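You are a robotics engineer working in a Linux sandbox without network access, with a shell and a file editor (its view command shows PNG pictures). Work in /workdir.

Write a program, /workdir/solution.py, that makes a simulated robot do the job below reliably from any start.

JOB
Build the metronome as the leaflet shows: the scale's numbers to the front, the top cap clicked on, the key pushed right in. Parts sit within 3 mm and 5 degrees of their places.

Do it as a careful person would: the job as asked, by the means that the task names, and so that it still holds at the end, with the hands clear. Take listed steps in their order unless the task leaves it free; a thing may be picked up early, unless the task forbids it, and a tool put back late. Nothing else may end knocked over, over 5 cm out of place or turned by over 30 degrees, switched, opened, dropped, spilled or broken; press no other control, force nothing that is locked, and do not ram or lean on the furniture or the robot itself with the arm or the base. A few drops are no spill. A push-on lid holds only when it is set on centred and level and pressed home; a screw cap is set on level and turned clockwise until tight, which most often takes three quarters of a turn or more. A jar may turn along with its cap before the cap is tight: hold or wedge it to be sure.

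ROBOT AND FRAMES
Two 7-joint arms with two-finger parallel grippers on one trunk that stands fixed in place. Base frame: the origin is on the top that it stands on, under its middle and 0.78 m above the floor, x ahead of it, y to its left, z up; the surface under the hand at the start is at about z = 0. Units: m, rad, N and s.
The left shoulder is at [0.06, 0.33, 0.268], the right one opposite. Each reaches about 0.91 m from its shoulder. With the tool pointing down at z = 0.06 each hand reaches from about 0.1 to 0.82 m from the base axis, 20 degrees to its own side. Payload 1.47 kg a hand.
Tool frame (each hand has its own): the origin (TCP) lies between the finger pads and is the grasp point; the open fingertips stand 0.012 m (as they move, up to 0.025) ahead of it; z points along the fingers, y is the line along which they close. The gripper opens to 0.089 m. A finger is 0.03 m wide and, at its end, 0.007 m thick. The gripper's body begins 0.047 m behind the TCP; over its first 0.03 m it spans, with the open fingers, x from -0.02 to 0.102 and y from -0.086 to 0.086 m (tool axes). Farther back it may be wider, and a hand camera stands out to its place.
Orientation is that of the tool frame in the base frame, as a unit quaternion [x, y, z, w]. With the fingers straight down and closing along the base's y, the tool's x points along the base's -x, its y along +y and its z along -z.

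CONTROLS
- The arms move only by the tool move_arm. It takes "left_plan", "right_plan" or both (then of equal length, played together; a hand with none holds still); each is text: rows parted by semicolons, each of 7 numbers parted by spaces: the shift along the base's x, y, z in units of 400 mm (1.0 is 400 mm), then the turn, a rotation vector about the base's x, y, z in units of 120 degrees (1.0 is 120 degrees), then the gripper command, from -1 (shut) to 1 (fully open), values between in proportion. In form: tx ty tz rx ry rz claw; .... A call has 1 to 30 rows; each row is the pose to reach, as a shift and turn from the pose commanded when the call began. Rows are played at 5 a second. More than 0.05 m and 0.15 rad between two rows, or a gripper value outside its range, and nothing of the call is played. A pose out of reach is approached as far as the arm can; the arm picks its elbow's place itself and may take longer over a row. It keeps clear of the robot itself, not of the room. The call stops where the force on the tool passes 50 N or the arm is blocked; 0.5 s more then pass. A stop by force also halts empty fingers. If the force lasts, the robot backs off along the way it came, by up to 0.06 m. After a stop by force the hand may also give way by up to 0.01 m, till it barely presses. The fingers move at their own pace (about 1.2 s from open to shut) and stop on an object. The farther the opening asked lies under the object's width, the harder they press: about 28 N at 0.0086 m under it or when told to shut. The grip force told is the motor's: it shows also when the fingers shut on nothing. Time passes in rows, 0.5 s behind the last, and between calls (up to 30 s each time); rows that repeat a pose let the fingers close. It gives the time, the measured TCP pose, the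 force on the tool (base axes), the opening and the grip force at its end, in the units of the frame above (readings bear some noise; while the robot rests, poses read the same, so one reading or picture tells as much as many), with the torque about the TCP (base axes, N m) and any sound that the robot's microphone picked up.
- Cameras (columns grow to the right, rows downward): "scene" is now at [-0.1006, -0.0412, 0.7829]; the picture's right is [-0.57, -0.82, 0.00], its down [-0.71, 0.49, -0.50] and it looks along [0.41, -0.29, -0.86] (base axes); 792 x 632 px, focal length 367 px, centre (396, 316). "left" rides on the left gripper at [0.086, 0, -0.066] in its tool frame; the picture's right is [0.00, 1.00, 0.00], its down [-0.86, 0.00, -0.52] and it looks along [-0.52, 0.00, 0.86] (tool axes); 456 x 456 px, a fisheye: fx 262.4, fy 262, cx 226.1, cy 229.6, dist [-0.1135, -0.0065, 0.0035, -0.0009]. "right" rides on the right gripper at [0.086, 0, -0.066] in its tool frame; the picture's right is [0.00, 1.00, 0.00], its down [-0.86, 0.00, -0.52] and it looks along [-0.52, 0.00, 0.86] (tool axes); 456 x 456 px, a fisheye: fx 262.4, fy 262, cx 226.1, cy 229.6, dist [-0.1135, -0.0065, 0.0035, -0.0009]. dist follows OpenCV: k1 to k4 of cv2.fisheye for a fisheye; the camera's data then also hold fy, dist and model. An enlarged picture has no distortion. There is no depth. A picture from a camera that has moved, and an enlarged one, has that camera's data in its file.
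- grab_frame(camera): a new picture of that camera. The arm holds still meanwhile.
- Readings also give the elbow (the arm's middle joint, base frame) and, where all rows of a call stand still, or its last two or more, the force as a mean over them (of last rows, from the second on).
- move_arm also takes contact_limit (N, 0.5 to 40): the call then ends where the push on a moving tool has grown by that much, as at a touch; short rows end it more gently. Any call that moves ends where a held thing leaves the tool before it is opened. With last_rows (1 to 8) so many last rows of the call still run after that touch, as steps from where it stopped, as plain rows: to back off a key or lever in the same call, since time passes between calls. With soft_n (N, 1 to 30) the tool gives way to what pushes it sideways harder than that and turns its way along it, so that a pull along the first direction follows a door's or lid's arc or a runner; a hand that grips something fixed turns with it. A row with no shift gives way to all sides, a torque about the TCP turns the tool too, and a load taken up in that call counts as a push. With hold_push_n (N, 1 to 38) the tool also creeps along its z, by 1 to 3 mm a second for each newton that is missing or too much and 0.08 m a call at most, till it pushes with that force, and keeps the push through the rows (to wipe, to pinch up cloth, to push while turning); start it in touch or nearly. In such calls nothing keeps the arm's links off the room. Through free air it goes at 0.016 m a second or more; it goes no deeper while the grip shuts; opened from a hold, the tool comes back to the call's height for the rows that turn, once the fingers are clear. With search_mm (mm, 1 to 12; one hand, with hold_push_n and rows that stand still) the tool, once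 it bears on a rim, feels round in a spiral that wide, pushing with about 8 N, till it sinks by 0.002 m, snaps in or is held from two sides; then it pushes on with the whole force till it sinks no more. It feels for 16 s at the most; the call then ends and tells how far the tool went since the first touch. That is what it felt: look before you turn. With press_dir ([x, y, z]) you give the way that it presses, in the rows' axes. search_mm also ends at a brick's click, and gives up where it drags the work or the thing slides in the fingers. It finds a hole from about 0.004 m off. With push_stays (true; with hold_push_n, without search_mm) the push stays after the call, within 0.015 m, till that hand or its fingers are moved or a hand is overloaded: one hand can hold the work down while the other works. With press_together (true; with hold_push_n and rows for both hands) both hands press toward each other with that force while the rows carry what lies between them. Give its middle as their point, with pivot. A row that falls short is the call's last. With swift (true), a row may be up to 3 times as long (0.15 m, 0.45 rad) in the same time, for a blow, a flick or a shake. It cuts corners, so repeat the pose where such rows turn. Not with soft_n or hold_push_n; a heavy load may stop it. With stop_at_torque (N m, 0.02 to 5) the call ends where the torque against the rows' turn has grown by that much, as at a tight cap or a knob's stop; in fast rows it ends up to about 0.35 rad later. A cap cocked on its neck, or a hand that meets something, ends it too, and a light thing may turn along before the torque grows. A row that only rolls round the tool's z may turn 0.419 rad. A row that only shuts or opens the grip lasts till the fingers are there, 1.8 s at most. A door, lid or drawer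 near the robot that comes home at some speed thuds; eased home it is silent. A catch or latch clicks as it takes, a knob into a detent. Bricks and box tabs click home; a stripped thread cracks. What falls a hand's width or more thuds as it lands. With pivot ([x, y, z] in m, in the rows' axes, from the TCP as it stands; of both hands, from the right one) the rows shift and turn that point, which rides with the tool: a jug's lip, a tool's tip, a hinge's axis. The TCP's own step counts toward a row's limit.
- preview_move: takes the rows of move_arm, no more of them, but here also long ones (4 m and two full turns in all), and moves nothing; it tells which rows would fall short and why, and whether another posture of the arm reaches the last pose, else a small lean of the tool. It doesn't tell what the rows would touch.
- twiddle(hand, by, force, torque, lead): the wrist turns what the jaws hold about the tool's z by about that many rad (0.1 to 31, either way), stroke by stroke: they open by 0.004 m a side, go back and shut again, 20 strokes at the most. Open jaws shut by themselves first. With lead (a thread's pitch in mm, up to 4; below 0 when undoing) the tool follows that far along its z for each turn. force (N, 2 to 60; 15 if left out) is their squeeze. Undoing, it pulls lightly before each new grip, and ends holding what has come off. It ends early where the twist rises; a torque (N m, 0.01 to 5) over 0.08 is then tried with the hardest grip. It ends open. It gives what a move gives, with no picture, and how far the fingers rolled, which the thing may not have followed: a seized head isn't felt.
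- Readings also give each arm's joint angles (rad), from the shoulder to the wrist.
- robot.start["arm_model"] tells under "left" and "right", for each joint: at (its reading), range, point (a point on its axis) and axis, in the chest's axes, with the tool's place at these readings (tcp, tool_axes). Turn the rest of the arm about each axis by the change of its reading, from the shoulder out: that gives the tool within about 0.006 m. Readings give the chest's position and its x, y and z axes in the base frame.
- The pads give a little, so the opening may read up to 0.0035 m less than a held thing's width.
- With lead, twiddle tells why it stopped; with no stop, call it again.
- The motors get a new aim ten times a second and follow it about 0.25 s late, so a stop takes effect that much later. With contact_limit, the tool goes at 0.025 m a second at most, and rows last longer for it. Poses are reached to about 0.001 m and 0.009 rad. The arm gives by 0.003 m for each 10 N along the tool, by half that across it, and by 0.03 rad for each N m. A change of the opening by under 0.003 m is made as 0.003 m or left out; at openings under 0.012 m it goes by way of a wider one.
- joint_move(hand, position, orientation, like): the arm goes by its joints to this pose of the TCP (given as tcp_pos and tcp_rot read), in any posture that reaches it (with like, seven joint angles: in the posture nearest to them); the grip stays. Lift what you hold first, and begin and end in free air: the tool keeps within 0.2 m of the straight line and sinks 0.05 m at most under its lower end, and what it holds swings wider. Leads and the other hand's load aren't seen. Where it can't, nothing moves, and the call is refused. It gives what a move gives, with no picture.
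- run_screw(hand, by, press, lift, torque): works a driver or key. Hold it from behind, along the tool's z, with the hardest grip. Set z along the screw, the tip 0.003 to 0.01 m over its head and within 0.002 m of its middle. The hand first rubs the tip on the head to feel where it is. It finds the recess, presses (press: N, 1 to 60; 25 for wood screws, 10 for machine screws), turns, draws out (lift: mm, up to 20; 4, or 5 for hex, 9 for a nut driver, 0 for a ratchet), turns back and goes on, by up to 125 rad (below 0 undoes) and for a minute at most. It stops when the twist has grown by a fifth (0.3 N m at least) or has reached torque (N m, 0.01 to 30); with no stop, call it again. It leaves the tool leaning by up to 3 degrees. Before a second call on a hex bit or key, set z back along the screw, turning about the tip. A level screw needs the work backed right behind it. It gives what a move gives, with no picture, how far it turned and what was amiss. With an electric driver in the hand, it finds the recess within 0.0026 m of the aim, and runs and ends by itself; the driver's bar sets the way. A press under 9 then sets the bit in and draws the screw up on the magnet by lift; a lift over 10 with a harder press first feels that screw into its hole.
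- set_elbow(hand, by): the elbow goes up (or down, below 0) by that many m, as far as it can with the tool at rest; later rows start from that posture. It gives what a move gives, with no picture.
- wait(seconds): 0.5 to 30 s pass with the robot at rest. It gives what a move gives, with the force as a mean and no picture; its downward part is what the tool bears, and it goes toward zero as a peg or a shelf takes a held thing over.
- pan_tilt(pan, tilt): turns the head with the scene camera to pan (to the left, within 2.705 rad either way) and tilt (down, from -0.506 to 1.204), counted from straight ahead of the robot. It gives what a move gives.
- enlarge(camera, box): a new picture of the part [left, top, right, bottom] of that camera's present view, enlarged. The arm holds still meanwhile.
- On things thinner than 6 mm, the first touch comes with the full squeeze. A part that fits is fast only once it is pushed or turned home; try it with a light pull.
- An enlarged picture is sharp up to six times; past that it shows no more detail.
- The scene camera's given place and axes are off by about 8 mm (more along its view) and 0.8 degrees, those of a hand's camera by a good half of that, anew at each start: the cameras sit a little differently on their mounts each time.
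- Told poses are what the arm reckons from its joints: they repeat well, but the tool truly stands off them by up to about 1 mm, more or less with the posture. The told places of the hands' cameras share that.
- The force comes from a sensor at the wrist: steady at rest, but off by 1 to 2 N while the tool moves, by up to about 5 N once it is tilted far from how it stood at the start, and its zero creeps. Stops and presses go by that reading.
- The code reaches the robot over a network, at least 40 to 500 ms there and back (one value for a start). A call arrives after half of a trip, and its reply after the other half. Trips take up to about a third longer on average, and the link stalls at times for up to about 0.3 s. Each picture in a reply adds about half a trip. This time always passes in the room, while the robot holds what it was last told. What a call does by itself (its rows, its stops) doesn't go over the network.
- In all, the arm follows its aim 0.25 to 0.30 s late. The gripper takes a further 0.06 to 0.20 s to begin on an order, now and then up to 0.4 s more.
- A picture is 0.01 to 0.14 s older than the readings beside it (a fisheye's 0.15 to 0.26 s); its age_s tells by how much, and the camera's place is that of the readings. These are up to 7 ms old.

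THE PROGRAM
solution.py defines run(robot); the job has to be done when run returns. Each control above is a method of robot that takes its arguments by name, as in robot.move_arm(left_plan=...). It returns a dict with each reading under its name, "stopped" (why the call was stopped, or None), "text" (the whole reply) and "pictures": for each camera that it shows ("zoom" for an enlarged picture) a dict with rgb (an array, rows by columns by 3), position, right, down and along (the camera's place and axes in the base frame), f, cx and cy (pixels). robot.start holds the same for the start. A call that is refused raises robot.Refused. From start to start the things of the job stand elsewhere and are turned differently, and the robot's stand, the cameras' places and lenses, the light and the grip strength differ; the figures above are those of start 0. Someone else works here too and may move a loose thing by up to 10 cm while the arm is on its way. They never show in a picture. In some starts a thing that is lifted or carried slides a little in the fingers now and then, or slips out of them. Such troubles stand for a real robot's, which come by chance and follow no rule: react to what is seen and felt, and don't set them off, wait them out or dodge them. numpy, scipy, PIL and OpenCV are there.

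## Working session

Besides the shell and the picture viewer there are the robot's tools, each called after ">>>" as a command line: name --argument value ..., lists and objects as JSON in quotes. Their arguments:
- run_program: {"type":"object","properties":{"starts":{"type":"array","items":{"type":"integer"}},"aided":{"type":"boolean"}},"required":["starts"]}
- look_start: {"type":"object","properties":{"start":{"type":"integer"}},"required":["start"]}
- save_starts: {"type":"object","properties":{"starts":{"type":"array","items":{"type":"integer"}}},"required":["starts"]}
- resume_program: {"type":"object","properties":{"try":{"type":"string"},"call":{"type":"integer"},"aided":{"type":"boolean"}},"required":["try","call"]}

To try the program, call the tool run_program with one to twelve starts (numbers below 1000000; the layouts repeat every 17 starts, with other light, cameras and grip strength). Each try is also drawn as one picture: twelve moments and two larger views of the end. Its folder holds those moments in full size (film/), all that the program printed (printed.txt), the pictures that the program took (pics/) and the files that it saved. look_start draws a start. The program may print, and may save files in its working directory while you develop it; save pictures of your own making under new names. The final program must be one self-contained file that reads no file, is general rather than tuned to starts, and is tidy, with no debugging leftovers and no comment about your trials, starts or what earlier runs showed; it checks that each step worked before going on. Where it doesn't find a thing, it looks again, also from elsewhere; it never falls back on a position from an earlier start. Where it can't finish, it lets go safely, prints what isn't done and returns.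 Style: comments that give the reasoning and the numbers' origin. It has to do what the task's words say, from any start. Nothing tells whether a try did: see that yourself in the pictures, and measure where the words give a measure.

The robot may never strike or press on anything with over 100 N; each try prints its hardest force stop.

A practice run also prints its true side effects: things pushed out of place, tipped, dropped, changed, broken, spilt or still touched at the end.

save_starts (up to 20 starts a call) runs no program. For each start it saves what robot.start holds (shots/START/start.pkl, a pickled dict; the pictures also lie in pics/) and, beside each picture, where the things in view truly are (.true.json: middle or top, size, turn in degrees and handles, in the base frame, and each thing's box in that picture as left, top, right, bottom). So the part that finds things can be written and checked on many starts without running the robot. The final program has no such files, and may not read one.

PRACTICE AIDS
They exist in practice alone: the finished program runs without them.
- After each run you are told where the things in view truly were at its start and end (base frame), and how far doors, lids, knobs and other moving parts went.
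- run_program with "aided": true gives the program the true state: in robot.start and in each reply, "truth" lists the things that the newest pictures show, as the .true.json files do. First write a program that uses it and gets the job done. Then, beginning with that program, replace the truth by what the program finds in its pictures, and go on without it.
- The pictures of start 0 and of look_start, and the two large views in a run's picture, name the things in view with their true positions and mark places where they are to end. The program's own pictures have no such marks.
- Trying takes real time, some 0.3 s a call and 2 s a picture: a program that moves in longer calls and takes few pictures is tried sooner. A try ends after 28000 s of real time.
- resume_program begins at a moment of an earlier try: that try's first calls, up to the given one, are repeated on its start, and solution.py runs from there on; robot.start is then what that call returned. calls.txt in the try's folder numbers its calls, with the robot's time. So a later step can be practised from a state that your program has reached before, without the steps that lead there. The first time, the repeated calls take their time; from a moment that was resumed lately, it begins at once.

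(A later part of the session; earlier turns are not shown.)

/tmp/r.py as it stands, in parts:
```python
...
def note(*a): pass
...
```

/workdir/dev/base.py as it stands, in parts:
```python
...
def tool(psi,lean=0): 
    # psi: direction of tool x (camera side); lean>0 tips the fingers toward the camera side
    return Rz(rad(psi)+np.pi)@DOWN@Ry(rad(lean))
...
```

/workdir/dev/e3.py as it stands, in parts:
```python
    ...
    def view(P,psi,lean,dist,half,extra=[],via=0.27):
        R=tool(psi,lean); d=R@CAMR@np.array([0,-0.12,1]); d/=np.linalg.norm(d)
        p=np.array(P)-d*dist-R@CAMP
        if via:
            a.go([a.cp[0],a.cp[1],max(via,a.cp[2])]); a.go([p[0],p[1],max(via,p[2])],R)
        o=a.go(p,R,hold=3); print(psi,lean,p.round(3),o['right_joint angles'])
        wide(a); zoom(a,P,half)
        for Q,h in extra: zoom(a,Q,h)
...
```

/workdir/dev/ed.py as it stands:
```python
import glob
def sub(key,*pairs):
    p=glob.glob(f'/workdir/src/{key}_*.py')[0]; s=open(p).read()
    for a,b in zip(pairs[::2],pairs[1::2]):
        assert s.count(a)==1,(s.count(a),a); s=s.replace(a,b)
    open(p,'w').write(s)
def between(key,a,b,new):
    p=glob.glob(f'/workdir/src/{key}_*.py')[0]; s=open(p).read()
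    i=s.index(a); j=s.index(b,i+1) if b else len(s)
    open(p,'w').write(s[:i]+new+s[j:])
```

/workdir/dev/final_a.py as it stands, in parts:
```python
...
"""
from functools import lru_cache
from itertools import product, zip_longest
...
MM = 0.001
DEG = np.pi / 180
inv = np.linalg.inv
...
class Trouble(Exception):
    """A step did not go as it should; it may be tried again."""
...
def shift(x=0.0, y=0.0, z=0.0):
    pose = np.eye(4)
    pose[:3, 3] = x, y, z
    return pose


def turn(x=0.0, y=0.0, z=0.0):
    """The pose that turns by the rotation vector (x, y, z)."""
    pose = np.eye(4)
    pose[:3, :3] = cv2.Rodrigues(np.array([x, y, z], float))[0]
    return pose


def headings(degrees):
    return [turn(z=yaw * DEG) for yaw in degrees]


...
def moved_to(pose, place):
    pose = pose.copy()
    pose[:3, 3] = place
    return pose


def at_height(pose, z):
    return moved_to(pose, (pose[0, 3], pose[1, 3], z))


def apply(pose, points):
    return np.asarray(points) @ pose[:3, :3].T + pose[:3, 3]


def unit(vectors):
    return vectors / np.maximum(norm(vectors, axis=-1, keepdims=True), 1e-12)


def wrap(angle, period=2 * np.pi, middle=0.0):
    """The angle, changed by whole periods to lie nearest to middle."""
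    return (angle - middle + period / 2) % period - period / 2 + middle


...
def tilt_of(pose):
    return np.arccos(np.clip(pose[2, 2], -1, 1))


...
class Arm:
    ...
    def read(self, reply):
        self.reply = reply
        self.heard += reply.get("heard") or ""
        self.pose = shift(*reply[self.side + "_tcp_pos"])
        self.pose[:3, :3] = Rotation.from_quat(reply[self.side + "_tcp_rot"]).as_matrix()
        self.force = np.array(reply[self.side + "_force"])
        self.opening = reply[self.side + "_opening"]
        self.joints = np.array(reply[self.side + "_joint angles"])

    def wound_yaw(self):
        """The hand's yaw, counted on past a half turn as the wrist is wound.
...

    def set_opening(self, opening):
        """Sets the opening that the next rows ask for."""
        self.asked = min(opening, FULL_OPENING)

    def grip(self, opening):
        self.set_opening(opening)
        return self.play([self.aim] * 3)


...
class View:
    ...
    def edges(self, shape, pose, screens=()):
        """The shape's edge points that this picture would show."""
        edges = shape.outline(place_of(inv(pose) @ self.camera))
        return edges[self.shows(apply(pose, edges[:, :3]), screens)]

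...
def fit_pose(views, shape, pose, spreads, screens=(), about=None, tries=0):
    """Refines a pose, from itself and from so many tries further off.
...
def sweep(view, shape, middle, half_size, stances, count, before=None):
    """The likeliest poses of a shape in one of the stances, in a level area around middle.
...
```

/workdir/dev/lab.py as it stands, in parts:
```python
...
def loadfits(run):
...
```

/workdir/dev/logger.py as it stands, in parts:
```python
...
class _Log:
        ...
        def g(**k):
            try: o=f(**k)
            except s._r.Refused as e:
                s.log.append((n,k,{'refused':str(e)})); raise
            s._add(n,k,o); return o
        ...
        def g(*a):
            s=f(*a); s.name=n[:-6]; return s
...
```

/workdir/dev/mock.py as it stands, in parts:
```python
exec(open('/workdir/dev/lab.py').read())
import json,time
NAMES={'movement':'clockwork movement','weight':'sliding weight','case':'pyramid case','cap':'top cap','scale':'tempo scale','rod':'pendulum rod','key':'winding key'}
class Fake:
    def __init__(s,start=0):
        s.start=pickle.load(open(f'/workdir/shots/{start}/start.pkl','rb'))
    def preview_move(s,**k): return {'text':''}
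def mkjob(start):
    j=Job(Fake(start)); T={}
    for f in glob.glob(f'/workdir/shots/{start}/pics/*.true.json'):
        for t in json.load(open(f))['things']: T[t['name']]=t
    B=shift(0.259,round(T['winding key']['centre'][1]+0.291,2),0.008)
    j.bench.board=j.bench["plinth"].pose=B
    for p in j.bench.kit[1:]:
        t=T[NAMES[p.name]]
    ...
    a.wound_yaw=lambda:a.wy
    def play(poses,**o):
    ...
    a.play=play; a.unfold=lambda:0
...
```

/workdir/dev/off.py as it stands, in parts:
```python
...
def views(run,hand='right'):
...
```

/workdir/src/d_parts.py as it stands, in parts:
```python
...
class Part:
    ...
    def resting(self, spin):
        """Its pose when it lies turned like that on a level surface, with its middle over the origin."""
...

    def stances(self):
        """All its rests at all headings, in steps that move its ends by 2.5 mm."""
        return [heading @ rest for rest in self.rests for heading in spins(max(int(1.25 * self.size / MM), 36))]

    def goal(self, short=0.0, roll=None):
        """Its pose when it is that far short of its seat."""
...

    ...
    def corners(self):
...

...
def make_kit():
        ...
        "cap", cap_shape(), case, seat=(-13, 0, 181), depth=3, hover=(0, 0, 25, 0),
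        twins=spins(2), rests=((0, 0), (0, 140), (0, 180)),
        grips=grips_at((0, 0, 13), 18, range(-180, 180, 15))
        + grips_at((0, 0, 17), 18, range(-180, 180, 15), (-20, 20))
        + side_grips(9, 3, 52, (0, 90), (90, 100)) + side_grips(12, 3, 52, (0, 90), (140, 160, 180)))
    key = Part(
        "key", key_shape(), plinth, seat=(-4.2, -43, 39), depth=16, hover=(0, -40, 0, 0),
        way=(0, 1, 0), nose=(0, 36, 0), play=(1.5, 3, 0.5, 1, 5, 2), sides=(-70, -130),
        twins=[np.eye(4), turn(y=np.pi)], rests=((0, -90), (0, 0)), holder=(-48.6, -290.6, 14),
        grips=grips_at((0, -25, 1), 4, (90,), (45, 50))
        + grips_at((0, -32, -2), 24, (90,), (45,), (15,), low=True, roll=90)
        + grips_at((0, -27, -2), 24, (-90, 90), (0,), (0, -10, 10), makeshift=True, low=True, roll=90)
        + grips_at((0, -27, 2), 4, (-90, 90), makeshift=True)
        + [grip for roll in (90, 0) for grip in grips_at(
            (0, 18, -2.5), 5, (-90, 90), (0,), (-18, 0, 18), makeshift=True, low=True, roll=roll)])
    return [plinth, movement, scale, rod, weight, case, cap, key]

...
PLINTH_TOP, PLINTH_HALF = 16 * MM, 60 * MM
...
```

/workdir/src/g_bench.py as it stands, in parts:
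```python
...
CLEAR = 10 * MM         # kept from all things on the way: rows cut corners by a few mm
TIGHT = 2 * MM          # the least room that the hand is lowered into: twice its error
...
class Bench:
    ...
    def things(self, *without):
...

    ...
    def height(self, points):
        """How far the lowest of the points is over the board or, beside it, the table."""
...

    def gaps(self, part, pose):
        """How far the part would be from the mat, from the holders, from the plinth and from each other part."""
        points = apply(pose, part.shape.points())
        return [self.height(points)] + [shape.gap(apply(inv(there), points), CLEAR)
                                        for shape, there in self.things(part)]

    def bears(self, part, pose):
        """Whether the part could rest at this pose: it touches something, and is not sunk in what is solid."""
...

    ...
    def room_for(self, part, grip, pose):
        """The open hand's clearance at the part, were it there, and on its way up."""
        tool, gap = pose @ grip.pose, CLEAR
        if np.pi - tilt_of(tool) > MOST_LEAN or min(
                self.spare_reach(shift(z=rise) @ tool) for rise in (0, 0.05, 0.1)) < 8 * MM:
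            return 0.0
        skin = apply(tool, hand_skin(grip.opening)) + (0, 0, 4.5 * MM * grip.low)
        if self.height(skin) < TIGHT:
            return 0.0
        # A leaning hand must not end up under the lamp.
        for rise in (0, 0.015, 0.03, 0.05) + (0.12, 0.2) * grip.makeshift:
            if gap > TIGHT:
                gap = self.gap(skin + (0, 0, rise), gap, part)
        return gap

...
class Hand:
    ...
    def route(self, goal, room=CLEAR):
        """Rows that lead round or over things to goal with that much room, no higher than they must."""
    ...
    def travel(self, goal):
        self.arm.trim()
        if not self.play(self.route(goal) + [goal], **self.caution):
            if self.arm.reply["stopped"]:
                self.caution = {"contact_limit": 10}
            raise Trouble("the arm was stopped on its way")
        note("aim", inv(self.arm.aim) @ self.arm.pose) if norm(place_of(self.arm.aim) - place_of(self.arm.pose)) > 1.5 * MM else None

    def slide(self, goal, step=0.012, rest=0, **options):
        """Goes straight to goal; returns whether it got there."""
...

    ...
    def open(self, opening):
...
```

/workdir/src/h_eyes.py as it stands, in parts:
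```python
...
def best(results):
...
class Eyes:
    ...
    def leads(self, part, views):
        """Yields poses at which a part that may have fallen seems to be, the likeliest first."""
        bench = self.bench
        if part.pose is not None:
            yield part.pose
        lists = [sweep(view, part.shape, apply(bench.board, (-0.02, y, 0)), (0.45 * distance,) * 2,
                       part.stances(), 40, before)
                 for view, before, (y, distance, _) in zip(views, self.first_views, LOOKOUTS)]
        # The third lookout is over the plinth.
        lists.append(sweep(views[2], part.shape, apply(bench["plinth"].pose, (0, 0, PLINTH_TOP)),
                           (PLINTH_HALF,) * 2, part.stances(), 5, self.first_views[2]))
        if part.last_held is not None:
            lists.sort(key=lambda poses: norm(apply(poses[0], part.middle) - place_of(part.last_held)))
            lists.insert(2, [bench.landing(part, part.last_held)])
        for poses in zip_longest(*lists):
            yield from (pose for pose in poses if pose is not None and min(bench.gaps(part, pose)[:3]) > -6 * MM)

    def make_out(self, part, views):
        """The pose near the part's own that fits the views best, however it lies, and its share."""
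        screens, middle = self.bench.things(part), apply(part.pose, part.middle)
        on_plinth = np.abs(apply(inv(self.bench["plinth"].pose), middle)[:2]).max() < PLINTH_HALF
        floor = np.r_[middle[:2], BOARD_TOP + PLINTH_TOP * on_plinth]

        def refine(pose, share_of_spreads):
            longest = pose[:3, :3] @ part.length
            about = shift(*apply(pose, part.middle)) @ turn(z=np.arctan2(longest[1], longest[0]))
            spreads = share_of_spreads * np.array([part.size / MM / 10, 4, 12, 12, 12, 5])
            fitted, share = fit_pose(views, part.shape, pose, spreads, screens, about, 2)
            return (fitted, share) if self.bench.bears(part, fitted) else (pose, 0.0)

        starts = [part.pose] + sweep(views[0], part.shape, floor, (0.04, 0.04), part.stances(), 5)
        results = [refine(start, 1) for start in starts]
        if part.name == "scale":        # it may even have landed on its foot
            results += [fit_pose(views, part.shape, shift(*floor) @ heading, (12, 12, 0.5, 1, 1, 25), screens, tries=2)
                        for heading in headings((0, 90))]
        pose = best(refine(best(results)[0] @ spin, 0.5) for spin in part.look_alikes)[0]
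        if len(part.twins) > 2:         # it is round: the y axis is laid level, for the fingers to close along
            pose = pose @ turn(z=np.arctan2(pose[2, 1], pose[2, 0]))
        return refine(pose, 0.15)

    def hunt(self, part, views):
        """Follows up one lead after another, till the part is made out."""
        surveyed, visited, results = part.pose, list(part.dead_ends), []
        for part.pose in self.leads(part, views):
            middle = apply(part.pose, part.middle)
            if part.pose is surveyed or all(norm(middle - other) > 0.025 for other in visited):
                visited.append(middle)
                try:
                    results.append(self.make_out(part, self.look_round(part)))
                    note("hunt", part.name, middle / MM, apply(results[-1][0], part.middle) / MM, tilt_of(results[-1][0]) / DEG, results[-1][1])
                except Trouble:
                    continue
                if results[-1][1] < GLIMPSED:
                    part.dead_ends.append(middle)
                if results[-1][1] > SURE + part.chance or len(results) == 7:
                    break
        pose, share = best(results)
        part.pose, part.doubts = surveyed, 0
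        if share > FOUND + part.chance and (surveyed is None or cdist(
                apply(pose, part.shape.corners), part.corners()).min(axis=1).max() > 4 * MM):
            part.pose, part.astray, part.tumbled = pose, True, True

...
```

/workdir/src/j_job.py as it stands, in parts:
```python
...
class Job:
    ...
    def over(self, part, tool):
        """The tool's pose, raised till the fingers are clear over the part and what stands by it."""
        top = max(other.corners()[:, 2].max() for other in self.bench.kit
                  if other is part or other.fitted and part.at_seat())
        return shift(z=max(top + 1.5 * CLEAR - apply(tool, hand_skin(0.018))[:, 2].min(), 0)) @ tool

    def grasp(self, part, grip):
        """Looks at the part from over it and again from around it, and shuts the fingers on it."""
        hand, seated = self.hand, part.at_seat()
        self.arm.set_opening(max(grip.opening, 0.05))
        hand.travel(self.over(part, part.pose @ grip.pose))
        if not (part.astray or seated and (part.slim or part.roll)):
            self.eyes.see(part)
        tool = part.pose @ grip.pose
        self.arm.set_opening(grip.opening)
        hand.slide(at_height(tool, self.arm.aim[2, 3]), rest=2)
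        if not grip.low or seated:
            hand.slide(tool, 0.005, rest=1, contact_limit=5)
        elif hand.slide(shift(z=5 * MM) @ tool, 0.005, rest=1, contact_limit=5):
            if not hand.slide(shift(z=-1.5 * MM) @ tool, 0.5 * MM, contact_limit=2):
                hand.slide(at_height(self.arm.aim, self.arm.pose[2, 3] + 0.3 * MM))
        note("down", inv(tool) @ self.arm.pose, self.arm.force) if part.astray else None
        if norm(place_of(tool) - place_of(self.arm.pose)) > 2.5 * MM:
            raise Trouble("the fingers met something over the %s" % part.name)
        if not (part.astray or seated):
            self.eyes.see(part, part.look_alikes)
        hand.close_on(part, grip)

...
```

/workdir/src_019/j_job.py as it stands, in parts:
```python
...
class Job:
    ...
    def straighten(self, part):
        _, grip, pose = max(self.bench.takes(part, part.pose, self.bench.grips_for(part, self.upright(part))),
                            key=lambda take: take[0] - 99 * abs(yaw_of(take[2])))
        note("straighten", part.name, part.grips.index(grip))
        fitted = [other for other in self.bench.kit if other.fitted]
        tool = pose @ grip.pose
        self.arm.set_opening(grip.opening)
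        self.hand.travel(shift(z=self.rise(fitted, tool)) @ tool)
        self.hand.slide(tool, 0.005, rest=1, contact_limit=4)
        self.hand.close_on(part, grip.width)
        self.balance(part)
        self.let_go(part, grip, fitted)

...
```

```bash
cd /workdir && cp -r src src_049 && python - <<'EOF'
exec(open('dev/ed.py').read())
sub('d','rests=((0, -90), (0, 0))','rests=((0, -90), (-10, 0))',
'''    def stances(self):
''','''    def nearest_rest(self, pose, floor):
        """The rest on a floor of that height that is least turned from the pose."""
        up = max((pose[:3, :3] @ (rest @ twin)[2, :3] for rest in self.rests for twin in self.twins),
                 key=lambda up: up[2])
        spin = turn(*unit(np.cross(up, (0, 0, 1))) * np.arccos(min(up[2], 1))) @ moved_to(pose, (0, 0, 0))
        return shift(*apply(pose, self.middle)[:2], floor) @ self.resting(spin)

    def stances(self):
''')
sub('g','''        tool, gap = pose @ grip.pose, CLEAR
''','''        tool = pose @ grip.pose
''','''        if self.height(skin) < TIGHT:
            return 0.0
''','''        # The mat's height is known better than the things' places, so room over it counts double.
        gap = min(2 * self.height(skin) - TIGHT, CLEAR)
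''','''        if not self.play(self.route(goal) + [goal], **self.caution):
            if self.arm.reply["stopped"]:
                self.caution = {"contact_limit": 10}
            raise Trouble("the arm was stopped on its way")
''','''        rows = self.route(goal) + [goal]
        while rows:
            # From right over the shoulder, the elbow may swing on toward the lamp, ahead and to the left.
            ahead, left, _ = self.arm.elbow - self.bench.shoulder
            if ahead > 0.04 and left > 0.04:
                self.arm.raise_elbow()
            count = 5 if ahead > -0.03 and left > -0.1 else len(rows)
            if not self.play(rows[:count], **self.caution):
                if self.arm.reply["stopped"]:
                    self.caution = {"contact_limit": 10}
                raise Trouble("the arm was stopped on its way")
            rows = rows[count:]
''')
sub('b','''        self.joints = np.array(reply[self.side + "_joint angles"])
''','''        self.joints = np.array(reply[self.side + "_joint angles"])
        self.elbow = np.array(reply[self.side + "_elbow"])
''','''    def set_opening(self, opening):
''','''    def raise_elbow(self):
        with suppress(self.robot.Refused):      # it may be as high as it goes
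            self.read(self.robot.set_elbow(hand=self.side, by=0.2))
        note("elbow", self.elbow / MM, self.joints)

    def set_opening(self, opening):
''')
sub('a','from functools import','from contextlib import suppress\nfrom functools import')
between('h','    def make_out(','    def hunt(','''    def make_out(self, part, views):
        """The pose near the part's own that fits the views best, however it lies, and its share."""
        bench = self.bench
        screens, middle = bench.things(part), apply(part.pose, part.middle)
        floor = np.r_[middle[:2], bench.floor(middle)]

        def refine(pose, share_of_spreads):
            longest = pose[:3, :3] @ part.length
            about = shift(*apply(pose, part.middle)) @ turn(z=np.arctan2(longest[1], longest[0]))
            spreads = np.multiply(share_of_spreads, (part.size / MM / 10, 4, 12, 12, 12, 5))
            fitted, share = fit_pose(views, part.shape, pose, spreads, screens, about, 2)
            return (fitted, share) if bench.bears(part, fitted) else (pose, 0.0)

        starts = [part.pose] + sweep(views[0], part.shape, floor, (0.04, 0.04), part.stances(), 5)
        results = [refine(start, 1) for start in starts]
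        if part.name == "scale":        # it may even have landed on its foot
            results += [fit_pose(views, part.shape, shift(*floor) @ heading, (12, 12, 0.5, 1, 1, 25), screens, tries=2)
                        for heading in headings((0, 90))]
        pose = best(refine(best(results)[0] @ spin, 0.5) for spin in part.look_alikes)[0]
        if len(part.twins) > 2:         # it is round: the y axis is laid level, for the fingers to close along
            pose = pose @ turn(z=np.arctan2(pose[2, 1], pose[2, 0]))
        pose, share = refine(pose, 0.15)
        # A thin part's shadow tilts its fit by up to 15 degrees: what all but lies flat does lie flat.
        flat = part.nearest_rest(pose, bench.floor(apply(pose, part.middle)))
        if any(grip.low for grip in part.grips) and np.abs(apply(pose - flat, part.shape.corners)).max() < 5 * MM:
            pose = refine(flat, (0.15, 0.15, 0, 0, 0, 0.3))[0]
        # The fewer edges are in view, the more easily they find their like by chance.
        seen, whole = (sum(len(view.edges(part.shape, pose, hiding)) for view in views)
                       for hiding in ([(bench.surroundings, bench.board), *screens], ()))
        return pose, share * min(0.5 + seen / max(whole, 1), 1)

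''')
sub('h','''            yield part.pose
        lists =''','''            yield part.pose
        if part.presses:
            yield part.goal()
        lists =''')
sub('g','''    def gaps(self, part, pose):
''','''    def floor(self, point):
        """The height of the table, the mat or the plinth under the point."""
        on_plinth = np.abs(apply(inv(self["plinth"].pose), point)[:2]).max() < PLINTH_HALF
        return point[2] - self.height(point[None]) + PLINTH_TOP * on_plinth

    def gaps(self, part, pose):
''')
sub('j','''        top = max(other.corners()''','''        if part.name == "key" and abs(tool[2, 1]) > 0.3:    # rolled about its wing, they go back along themselves
            return tool @ shift(z=-0.04)
        top = max(other.corners()''',
'''        hand.slide(at_height(tool, self.arm.aim[2, 3]), rest=2)
''','''        hand.slide(self.over(part, tool), rest=2)
''')
EOF
cat > dev/hunts.py <<'EOF'
# usage: hunts.py run...: redoes make_out on the recorded close views and compares with the truth
exec(open('/workdir/dev/mock.py').read())
for run in sys.argv[1:]:
    F=loadfits(run); L=pickle.load(open(f'/workdir/runs/{run}/log.pkl','rb')); print('#',run)
    for line in open(f'/workdir/runs/{run}/notes.txt'):
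        w=line.split()
        if w[1]!='hunt' or float(w[-1])<0.42: continue
        c,name=int(w[0]),w[2]; f=[f for f in F if f['call']==c and f['name']==name][0]
        j=Job(Fake()); b=j.bench; b.board=f['screens'][0][1]
        raw=[g for g in pickle.load(open(f'/workdir/runs/{run}/fits.pkl','rb')) if g['views'][-1][0]==c and g['shape']==name][0]
        for n,p in raw['screens'][1:]: b[n].pose=p
        p=b[name]; p.pose=f['pose']; pose,s=j.eyes.make_out(p,f['views'])
        T=[t for k in L[:c+1] for t in k[2].get('truth',[]) if t['name']==NAMES[name]][-1]
        print(c,name,'old',w[-2],w[-1],'new %.0f %.2f'%(tilt_of(pose)/DEG,s),'err',((apply(pose,p.middle)-T['centre'])/MM).round(1),'yaw %.0f'%(wrap(np.arctan2(pose[1,1],pose[0,1])-T['yaw']*DEG,np.pi)/DEG),T.get('tilt'))
EOF
(python dev/hunts.py 049_start1031 049_start1048 049_start1001 > /tmp/a.txt 2>&1 &) ; python dev/hunts.py 049_start1023 049_start1010; sleep 5; cat /tmp/a.txt
```

```text
# 049_start1023
63 movement old 0.08 0.76 new 0 0.76 err [-0.2  1.   0.4] yaw 0 0
303 key old 99.80 0.58 new 90 0.58 err [ 0.6 -0.6 -0.5] yaw 1 87
335 key old 100.67 0.62 new 90 0.62 err [ 1.2 -1.2 -0.5] yaw 0 87
366 key old 101.48 0.60 new 90 0.60 err [ 0.6 -1.1 -0.5] yaw 0 87
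397 key old 77.30 0.63 new 90 0.63 err [ 0.4 -1.5 -0.5] yaw 0 87
427 key old 86.80 0.60 new 90 0.60 err [ 0.5 -1.4 -0.5] yaw -0 87
459 key old 76.96 0.60 new 90 0.60 err [ 0.7 -1.6 -0.5] yaw 0 93
489 key old 83.03 0.61 new 90 0.61 err [ 0.6 -1.5 -0.5] yaw 0 93
520 key old 76.80 0.63 new 90 0.63 err [ 0.4 -0.9 -0.5] yaw 0 93
549 key old 92.26 0.57 new 90 0.57 err [ 0.4 -0.9 -0.5] yaw 0 93
587 key old 94.43 0.54 new 90 0.54 err [ 0.3 -1.  -0.5] yaw 0 87
617 key old 3.85 0.43 new 2 0.00 err [ 64.4 353.2   5.3] yaw 1 87
627 key old 92.92 0.52 new 90 0.52 err [ 29.2 114.1  15.5] yaw -2 87
# 049_start1010
145 weight old 1.64 0.53 new 2 0.53 err [ 0.1 -1.6  1.3] yaw 59 0
154 weight old 90.02 0.59 new 90 0.55 err [ -72.6 -110.7   24.9] yaw 83 0
174 weight old 0.38 0.60 new 0 0.60 err [-0.1 -2.4  0.7] yaw 47 0
375 key old 20.86 0.51 new 21 0.51 err [-0.9 -0.3  2.8] yaw -1 20
384 key old 1.29 0.47 new 10 0.56 err [-14.2 230.2   8.5] yaw -1 20
392 key old 11.13 0.52 new 0 0.33 err [123.3 405.3  -6.1] yaw -1 20
444 key old 20.55 0.52 new 21 0.53 err [-1.2 -0.1  1.8] yaw -0 20
# 049_start1031
309 key old 95.11 0.56 new 90 0.56 err [ 0.1  0.3 -0.5] yaw -0 87
342 key old 98.80 0.59 new 90 0.59 err [-0.6 -0.3 -0.5] yaw -0 93
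375 key old 99.43 0.57 new 90 0.57 err [ 0.1  0.3 -0.5] yaw -0 93
408 key old 86.91 0.58 new 90 0.58 err [ 0.5  0.4 -0.5] yaw 0 93
445 key old 88.39 0.59 new 90 0.59 err [ 0.5 -0.7 -0.5] yaw -1 93
552 key old 15.37 0.52 new 10 0.31 err [ 52.7  25.3 -12.5] yaw 7 79
# 049_start1048
318 key old 9.41 0.60 new 10 0.60 err [ 0.4 -0.4 -0.5] yaw 0 10
348 key old 85.52 0.58 new 90 0.58 err [ 0.  -0.2 -0.5] yaw -1 93
381 key old 97.19 0.56 new 90 0.56 err [ 0.7 -0.1 -0.5] yaw -1 87
584 key old 13.63 0.64 new 10 0.47 err [ 53.2  25.6 -12.5] yaw 9 104
# 049_start1001
343 key old 9.20 0.59 new 10 0.59 err [ 0.3 -0.2 -0.5] yaw -1 10
```

```bash
cd /workdir && ls && wc -l src/* && cat dev/build.sh dev/slip.sh && cat src/j_job.py
```

```text
dev
pics
runs
shots
solution.py
src
src_016
src_019
src_022
src_023
src_027
src_030
src_036
src_038
src_039
src_049
start0
   109 src/a_geom.py
   114 src/b_arm.py
   103 src/c_shape.py
   336 src/d_parts.py
   259 src/e_vision.py
    54 src/f_camera.py
   392 src/g_bench.py
   363 src/h_eyes.py
   418 src/j_job.py
  2148 total
cd /workdir; cat src/[a-z]_*.py $1 dev/logger.py > solution.py; python -c "import solution"
# usage: slip.sh "scale rod" howmany
cd /workdir; (cat dev/x_drop.py; echo "WHICH='$1'.split(); HOWMANY=$2"; cat dev/x_slip.py) > /tmp/x.py; sh dev/build.sh /tmp/x.py


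# ----------------------------------------------------------------------- job

GIVE = 0.4 * MM         # of the arm and the pads together, for each newton of push
PEGS = (14 * MM, 0)     # their middle on the plinth
PEG_PLAY = 2.2 * DEG    # how far the movement can turn on them, either way
ASIDES = np.array([(0, 0), (0, -2), (1.7, 1), (-1.7, 1), (1.7, -1), (-1.7, -1), (0, 2)]) * MM
TRIES = 12              # for each part


class Job:
    def __init__(self, robot):
        self.bench = Bench(robot)
        self.hand = Hand(robot, self.bench)
        self.arm = self.hand.arm
        self.helper = Helper(robot)
        self.eyes = Eyes(robot, self.bench, self.hand, self.helper)
        self.rod_thrown = False

    def over(self, part, tool):
        """The tool's pose, raised till the fingers are clear over the part and what stands by it."""
        if part.name == "key" and abs(tool[2, 1]) > 0.3:    # rolled about its wing, they go back along themselves
            return tool @ shift(z=-0.04)
        top = max(other.corners()[:, 2].max() for other in self.bench.kit
                  if other is part or other.fitted and part.at_seat())
        return shift(z=max(top + 1.5 * CLEAR - apply(tool, hand_skin(0.018))[:, 2].min(), 0)) @ tool

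    def grasp(self, part, grip):
        """Looks at the part from over it and again from around it, and shuts the fingers on it."""
        hand, seated = self.hand, part.at_seat()
        self.arm.set_opening(max(grip.opening, 0.05))
        hand.travel(self.over(part, part.pose @ grip.pose))
        if not (part.astray or seated and (part.slim or part.roll)):
            self.eyes.see(part)
        tool = part.pose @ grip.pose
        self.arm.set_opening(grip.opening)
        hand.slide(self.over(part, tool), rest=2)
        if not grip.low or seated:
            hand.slide(tool, 0.005, rest=1, contact_limit=5)
        elif hand.slide(shift(z=5 * MM) @ tool, 0.005, rest=1, contact_limit=5):
            if not hand.slide(shift(z=-1.5 * MM) @ tool, 0.5 * MM, contact_limit=2):
                hand.slide(at_height(self.arm.aim, self.arm.pose[2, 3] + 0.3 * MM))
        note("down", inv(tool) @ self.arm.pose, self.arm.force) if part.astray else None
        if norm(place_of(tool) - place_of(self.arm.pose)) > 2.5 * MM:
            raise Trouble("the fingers met something over the %s" % part.name)
        if not (part.astray or seated):
            self.eyes.see(part, part.look_alikes)
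        hand.close_on(part, grip)

    def rake(self, part):
        """Pushes a part out of a corner with the shut fingertips."""
        hand, (tool, way) = self.hand, self.bench.plan_rake(part)
        self.arm.set_opening(0)
        hand.travel(self.over(part, tool))
        if not hand.slide(tool, MM, contact_limit=2):
            hand.slide(at_height(self.arm.aim, self.arm.pose[2, 3] + 0.5 * MM))
        note("rake", inv(self.bench.board) @ self.arm.pose, inv(tool) @ self.arm.pose, way / MM, self.arm.force)
        hand.slide_by(way, 0.003, contact_limit=3)
        note("raked", inv(self.bench.board) @ self.arm.pose, self.arm.force)
        hand.slide_by(-4 * MM * unit(way))
        hand.slide(self.over(part, self.arm.aim), 0.006)
        part.pose, part.last_held, part.dead_ends = None, part.pose, []

    def draw_out(self, part):
        """Draws a key that is part way in back, till it is clear of the case."""
        if part.name == "key" and part.misfit(part.nose)[0] < 0.052:
            self.hand.slide_by(part.goal()[:3, 1] * (part.left_to_go() - 0.056), 0.002)

    def lift(self, part):
        """Lifts the part clear of the mat or its holder, even if it slides on the way."""
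        hand = self.hand
        self.draw_out(part)
        if self.bench.in_holder(part, part.pose):
            hand.slide_by(0.055 * part.pose[:3, 2] * np.sign(part.pose[2, 2]), 0.006, rest=2)
        else:
            hand.slide_by((0, 0, 0.03 if part.astray else 0.012), 0.006, rest=2)
        self.eyes.see_held(must=not hand.grip.makeshift)
        part.astray = False

    def feel_for_hole(self, way, free):
        """Lets the arm's own search find a hole. That moves the aim, which the force then tells."""
        arm, aim = self.arm, self.arm.aim
        self.hand.play([aim] * 3, hold_push_n=5, search_mm=3, press_dir=way.tolist())
        if not arm.reply["stopped"]:
            arm.aim = moved_to(aim, place_of(arm.pose) + GIVE * (free - arm.force))

    def touches(self, part, goal, way, depth):
        """Moves the held part along way toward goal till it touches, and yields the force in free air.

        Where it stops on the hole's rim, depth short of goal, the scale or the rod
        is slid about. That would drag at what stands by then, so the later parts
        are drawn back instead, and tried 2 mm aside.
        """
        hand, stick = self.hand, part.name in ("scale", "rod")
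        slid = stick and not hand.grip.makeshift

        def short():
            return (apply(goal, part.nose) - apply(part.pose, part.nose)) @ way

        start, across = short(), np.array([goal[:3, 0], np.cross(way, goal[:3, 0])])
        for aside in ASIDES[:1 if slid else None] @ across * (0.45 if stick else 1):
            self.arm.trim()
            hand.slide(shift(*aside - short() * way) @ goal @ inv(hand.hold), 0.006, rest=1)
            free = self.arm.force
            # The end of the way is slow: a jolt of 20 mm a second would throw the scale or the rod over.
            if short() < 0.02 or hand.slide_by(way * (short() - 0.019), 0.004, contact_limit=3.5):
                hand.slide_by(way * (short() + 6 * MM), MM, contact_limit=3.5)
            note("left", short() / MM, "force", self.arm.force - free, "at", inv(goal) @ part.pose)
            if slid and abs(short() - depth) < 2.5 * MM:
                self.feel_for_hole(way, free)
                note("search", "at", inv(goal) @ part.pose)
            yield free
            if abs(short() - depth) > 2.5 * MM:
                break
            hand.slide_by(-4 * MM * way, 0.002)
        hand.slide_by(way * (short() - start), 0.004)

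    def level_key(self, key):
        """Lays the key's nose on the floor of the case's slot, to learn its height.

        The camera looks down on the key, and can't tell whether it has sagged.
        """
        hand, sill = self.hand, (0, 28 * MM, 0)
        for rise in np.array((0, 4, -4, 8, -8, 12)) * MM:
            outside, inside = (shift(z=rise) @ key.goal(short) @ inv(hand.hold) for short in (0.054, 0.035))
            hand.slide(outside, 0.006, rest=1)
            if hand.slide(inside, 0.002, rest=1, contact_limit=2.5):
                # The slot is 9 mm higher than the key is thick, and has the hole behind its middle.
                hand.slide_by((0, 0, -9 * MM), 0.6 * MM, contact_limit=2)
                sag = apply(key.pose - key.goal(), sill)[2] + 4.5 * MM
                note("sag", sag / MM, rise / MM, bool(self.arm.reply["stopped"]))
                # It swings about the pads, which are as far behind its middle as the sill is ahead.
                swing = turn(*key.pose[0, :3] * -sag / (2 * sill[1]))
                hand.hold = hand.hold @ shift(y=-sill[1]) @ swing @ shift(*sill)
                hand.taken, key.pose = hand.hold, self.arm.pose @ hand.hold
                return
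            hand.slide(outside, 0.006)
        raise Trouble("the key does not find the slot in the case")

    def set_down(self, part, place):
        """Lowers the held part onto the mat or into its holder."""
        into_holder = part.holder_shape and self.bench.in_holder(part, place)
        depth = part.holder_shape.corners[:, 2].max() if into_holder else 0
        for _ in range(4):
            self.hand.travel(shift(z=depth + 0.015) @ place @ inv(self.hand.hold))
            if into_holder:
                holder = Part("holder", part.holder_shape)
                holder.pose = shift(*place_of(place)) @ turn(z=yaw_of(place))
                self.eyes.line_up(part, shift(z=depth) @ place, holder)
                place = holder.pose
            else:
                self.eyes.see_held(must=False)
            for _ in self.touches(part, place, np.array([0, 0, -1.0]), depth):
                if not depth and not self.arm.reply["stopped"]:     # it is higher in the fingers than it seemed
                    self.hand.slide_by((0, 0, -0.03), MM, contact_limit=3.5)
                if not depth or part.pose[2, 3] - place[2, 3] < depth - 8 * MM:
                    return
        raise Trouble("the %s does not go into its holder" % part.name)

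    def insert(self, part):
        """Leads the held part into its seat and presses it. Returns whether it felt home."""
        for attempt in range(4 if part.slim else 3):
            mouth = part.goal(part.depth)
            self.hand.travel(mouth @ part.hover @ inv(self.hand.hold))
            self.eyes.line_up(part, mouth, part.base)
            goal = part.goal()
            if part.name == "key":
                self.level_key(part)
            if part.name == "weight":
                # It passes the scale's top 3.6 mm off; the rod's tip finds its hole from 2 mm.
                back = apply(inv(part.base.goal()) @ part.goal(part.depth), part.nose)[0] - 2.2 * MM
                goal = goal @ shift(-max(back, 0))
            for free in self.touches(part, goal, goal[:3, :3] @ part.way, part.depth):
                # A push fit bears on its rim even when it is rightly placed.
                if part.left_to_go() < part.depth + {"cap": 1, "key": attempt}.get(part.name, -1.5) * MM:
                    home = self.press(part, free)
                    # Far past its seat, it has gone down beside the hole. The key may have slid in the fingers.
                    if ((home or part.left_to_go() < min(3 * MM, part.depth - MM))
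                            and (part.left_to_go() > -5 * MM or part.name == "key")):
                        return home
            self.draw_out(part)
        raise Trouble("the %s does not go in" % part.name)

    def press(self, part, free):
        """Pushes the held part on in small steps. Returns whether it felt home.

        free is the force that was read in free air.
        """
        way = part.goal()[:3, :3] @ part.way

        def push_on(by):
            load = self.arm.force - free
            aside = load - way * (load @ way)
            if part.name == "key" and part.left_to_go() < part.depth - 3 * MM:
                # A quarter of the push, downward, keeps the movement from tipping on its pegs.
                # Past 2 mm of that, it would be the key that gives way in the fingers.
                sunk = apply(part.goal() - part.pose, part.nose)[2]
                aside[2] = np.clip(aside[2] + 0.25 * load @ way, -3 * (sunk < 2 * MM), 0.5)
            self.hand.slide_by(way * by + 0.4 * GIVE * aside, 0.8 * MM)
            push = (free - self.arm.force) @ way
            self.helper.push_back(push, self.arm.reply)
            profile.append("%.1f:%.0f%s" % (part.left_to_go() / MM, push, self.arm.reply.get("heard", "")))
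            return push

        profile = []
        self.arm.heard, felt, push, stalls, home = "", [], 0, 0, False
        part.presses += 1
        sliding = min(1 + 5 * part.presses, 30)
        for _ in range(30):
            left = part.left_to_go()
            felt.append((left, push))
            # At a stop, 4.5 N more move the hand by under a mm.
            firm = any(push - before > 4.5 and there - left < MM for there, before in felt)
            if part.name == "cap":
                most, home = min(10 + 9 * part.presses, 37), "snap" in self.arm.heard and push > 14
            elif part.name == "key":
                sliding = max(sliding, push) if left > 2.5 * MM else sliding
                most = min(sliding + 11 if left < part.depth - 4 * MM else 11 + 5 * part.presses, 37)
                home = left < 2.5 * MM and firm and push > sliding + 6
            else:
                most, home = 6, left < 2.5 * MM and push > 5
            stalls += push > most
            if home or stalls > 3 or left < -9 * MM:
                break
            push = push_on(min(1.5 * MM, GIVE * (most + 3 - push)))
        for _ in range(12):
            if push < 2.5:
                break
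            push = push_on(-GIVE * min(push - 1, 6))
        note("press", *profile, "force", self.arm.force - free, home, inv(part.goal()) @ part.pose)
        return home or "snap" in self.arm.heard

    def stance(self, part):
        """The pose in which a part with play in its seat is let go.

        The rod can't stand on its round foot: it leans by 1.9 degrees in its bush,
        which takes the weight 3.3 mm aside. The key's push will turn the movement
        on its pegs, and so take the bush 2 mm to the left. So the rod's foot is
        pushed there at once, and the rod is leaned to the right against that, at
        first also a little to the front, so that the weight passes the scale.
        """
        if part.name == "rod":
            turned = turn_about(apply(self.bench["plinth"].pose, (*PEGS, 0)), -PEG_PLAY)
            left = apply(inv(part.goal()), place_of(turned @ part.ideal()))[1] + MM
            return part.goal() @ shift(y=np.clip(left, MM, 3.5 * MM)) @ turn(1.4 * DEG, -0.35 * DEG)
        if part.name == "weight":
            return part.base.goal() @ turn(1.6 * DEG) @ part.seat
        return part.goal()

    def settle(self, part):
        """Brings the held part into its stance and loosens the fingers, so that it comes to rest between them."""
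        hand = self.hand
        if part.name in ("weight", "case"):
            hand.slide(at_height(self.arm.aim, self.arm.pose[2, 3] + MM))
        if part.name in ("rod", "weight"):
            self.eyes.see_held(must=False)
            if not part.at_seat():
                raise Trouble("the %s is beside its seat" % part.name)
        stance = self.stance(part)
        tool = at_height(stance @ inv(hand.hold), self.arm.pose[2, 3])
        hand.slide(tool, 0.6 * MM, rest=1)
        hand.slide_by(0.7 * (place_of(tool) - place_of(self.arm.pose)), rest=1)
        if part.name in ("weight", "case"):
            hand.slide_by((0, 0, -3 * MM), 0.4 * MM, contact_limit=2)
        note("settle", inv(stance) @ part.pose, self.arm.force)
        hand.open(hand.width + 3.5 * MM)
        hand.slide(self.arm.aim, rest=5)
        part.pose = stance
        if part.name == "weight":
            part.base.pose = stance @ inv(part.seat)

    def roll_key(self, key):
        """Turns the seated key toward the upright wing that the leaflet shows."""
        angles, key.roll = np.linspace(0, key.next_roll() - key.roll, 16), key.next_roll()
        self.hand.play([key.pose @ turn(y=angle) @ inv(key.pose) @ self.arm.aim for angle in angles])
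        note("rolled", key.roll / DEG, self.arm.force)

    def turn_movement(self):
        """Draws the movement round to its other stop by the held key, for a rod that leans to the left."""
        # The key first takes up 2 degrees of play in its hole, and is then set straight in that.
        for pivot, by in ((PEGS, 2 * PEG_PLAY + 2.5 * DEG), ((-4 * MM, -12 * MM), -2.5 * DEG)):
            pivot = apply(self.bench["plinth"].pose, (*pivot, 0))
            self.hand.play([turn_about(pivot, angle) @ self.arm.aim for angle in np.linspace(0, by, 16)])
            note("steer", by / DEG, self.arm.force)

    def let_go(self, part):
        self.hand.open(self.hand.grip.opening)
        self.hand.slide(self.over(part, self.arm.aim), rest=1)
        self.helper.withdraw()

    def fit_part(self, part):
        """Moves the part one step on: to a better place for taking it, into its seat, or home in it."""
        seated = part.at_seat()
        if part.name == "scale" and part.tumbled and not seated:
            self.eyes.read_scale(part)
        if part.name == "cap" and tilt_of(part.pose) < 10 * DEG and not seated:
            self.eyes.read_cap(part)
        if seated and -60 * DEG < part.roll < 0:
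            # Two strokes turn a flat key by 70 degrees. The fingers do the rest as they shut on its wing.
            part.roll = -MOST_ROLL
            part.pose = moved_to(part.goal(), place_of(part.pose))
        move = self.bench.plan(part)
        if not move:
            self.rake(part)
            return
        grip, part.pose, place = move
        if not seated:
            part.roll = -grip.roll
        grip.rank += part.astray        # should it fail, another one is tried next
        note("==", part.name, part.grips.index(grip), seated, place is not None and inv(self.bench.board) @ place)
        self.grasp(part, grip)
        if not seated:
            self.lift(part)
        if place is not None:
            self.set_down(part, place)
            self.let_go(part)
            if self.bench.in_holder(part, place):
                part.pose, part.last_held = place, None
            elif tilt_of(place) > DEG:
                part.pose, part.last_held = None, place
            return
        if part.name == "key":
            self.helper.set_against(self.bench["plinth"].pose)
        home = self.press(part, self.arm.force) if seated else self.insert(part)
        if part.name in ("scale", "rod", "weight", "case"):
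            self.settle(part)
        else:
            if part.roll and home:
                self.roll_key(part)
            elif part.name == "key" and self.rod_thrown:
                self.helper.withdraw()
                self.turn_movement()
            part.pose = part.goal()
        self.let_go(part)
        for thing in self.eyes.inspect(part):
            if thing is part or thing.name in ("scale", "rod"):
                thing.fitted = thing.in_place()
        note("off", part.name, part.off_centre() / MM)
        # A stop that was not felt clearly is felt for once more; the cap must be heard.
        if not home and (part.presses < 2 or part.name == "cap"):
            part.fitted = False
        if part.name == "rod" and part.presses < 3 and norm((part.pose - self.stance(part))[:3, 2]) > 1.5 * DEG:
            part.fitted = False
        if part.name == "weight" and part.presses < 4 and norm(part.off_centre()) > 2.3 * MM:
            part.fitted = False

    def free_hands(self):
        """Leaves what is held in its seat or where it was taken, and draws both hands off."""
        hand, part = self.hand, self.hand.part
        if part and not part.at_seat():
            self.set_down(part, hand.source)
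        if part:
            self.let_go(part)
        elif self.bench.board is not None:
            hand.draw_off()
        self.helper.withdraw()

    def fit_all(self):
        """Fits the loose parts in their order. After any trouble, it looks at everything anew."""
        bench, trouble = self.bench, None
        while bench.loose():
            part = bench.loose()[0]
            part.tries += 1
            if part.tries > TRIES:
                raise trouble or Trouble("the %s does not stay in its place" % part.name)
            try:
                if trouble:
                    self.free_hands()
                    self.eyes.survey([bench["plinth"], *bench.loose()])
                elif part.pose is None:
                    self.eyes.survey(bench.loose())
                if part.pose is None:
                    part.tries += 3
                    raise Trouble("the %s is not to be seen" % part.name)
                self.fit_part(part)
                trouble = None
            except Trouble as reason:
                note("TROUBLE", reason)
                print("Trying again: %s." % reason)
                trouble = reason

    def build(self):
        bench = self.bench
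        self.helper.park()
        self.eyes.calibrate()
        self.helper.watch(bench.board)
        self.eyes.calibrate_side()
        self.fit_all()
        # A jolt may have thrown the rod over inside the case.
        for _ in range(2):
            off = bench["weight"].off_centre() if self.eyes.see_weight() else np.zeros(2)
            if norm(off) < 2.7 * MM or (abs(off[1]) if self.rod_thrown else off[1]) < 1.8 * MM:
                break
            self.rod_thrown, bench["key"].fitted = off[1] > 0, False
            self.fit_all()
        self.hand.travel(hand_pose(apply(bench.board, (-0.02, -0.25, 0.28)), -60 * DEG))

    def give_up(self, reason):
        try:
            self.free_hands()
        except Trouble:
            # The part can't be taken back, so it is lowered on the spot.
            self.arm.move(shift(z=-0.3) @ self.arm.aim, 0.004, contact_limit=3)
            self.hand.open(self.arm.opening + 0.01)
            self.arm.move(shift(z=0.08) @ self.arm.aim, 0.005, contact_limit=8)
            self.helper.withdraw()
        print("Stopped: %s. Not fitted: %s." % (
            reason, ", ".join(part.name for part in self.bench.loose()) or "nothing"))


def run(robot):
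    job = Job(robot)
    try:
        job.build()
        print("The metronome is built.")
    except Trouble as reason:
        job.give_up(reason)
```

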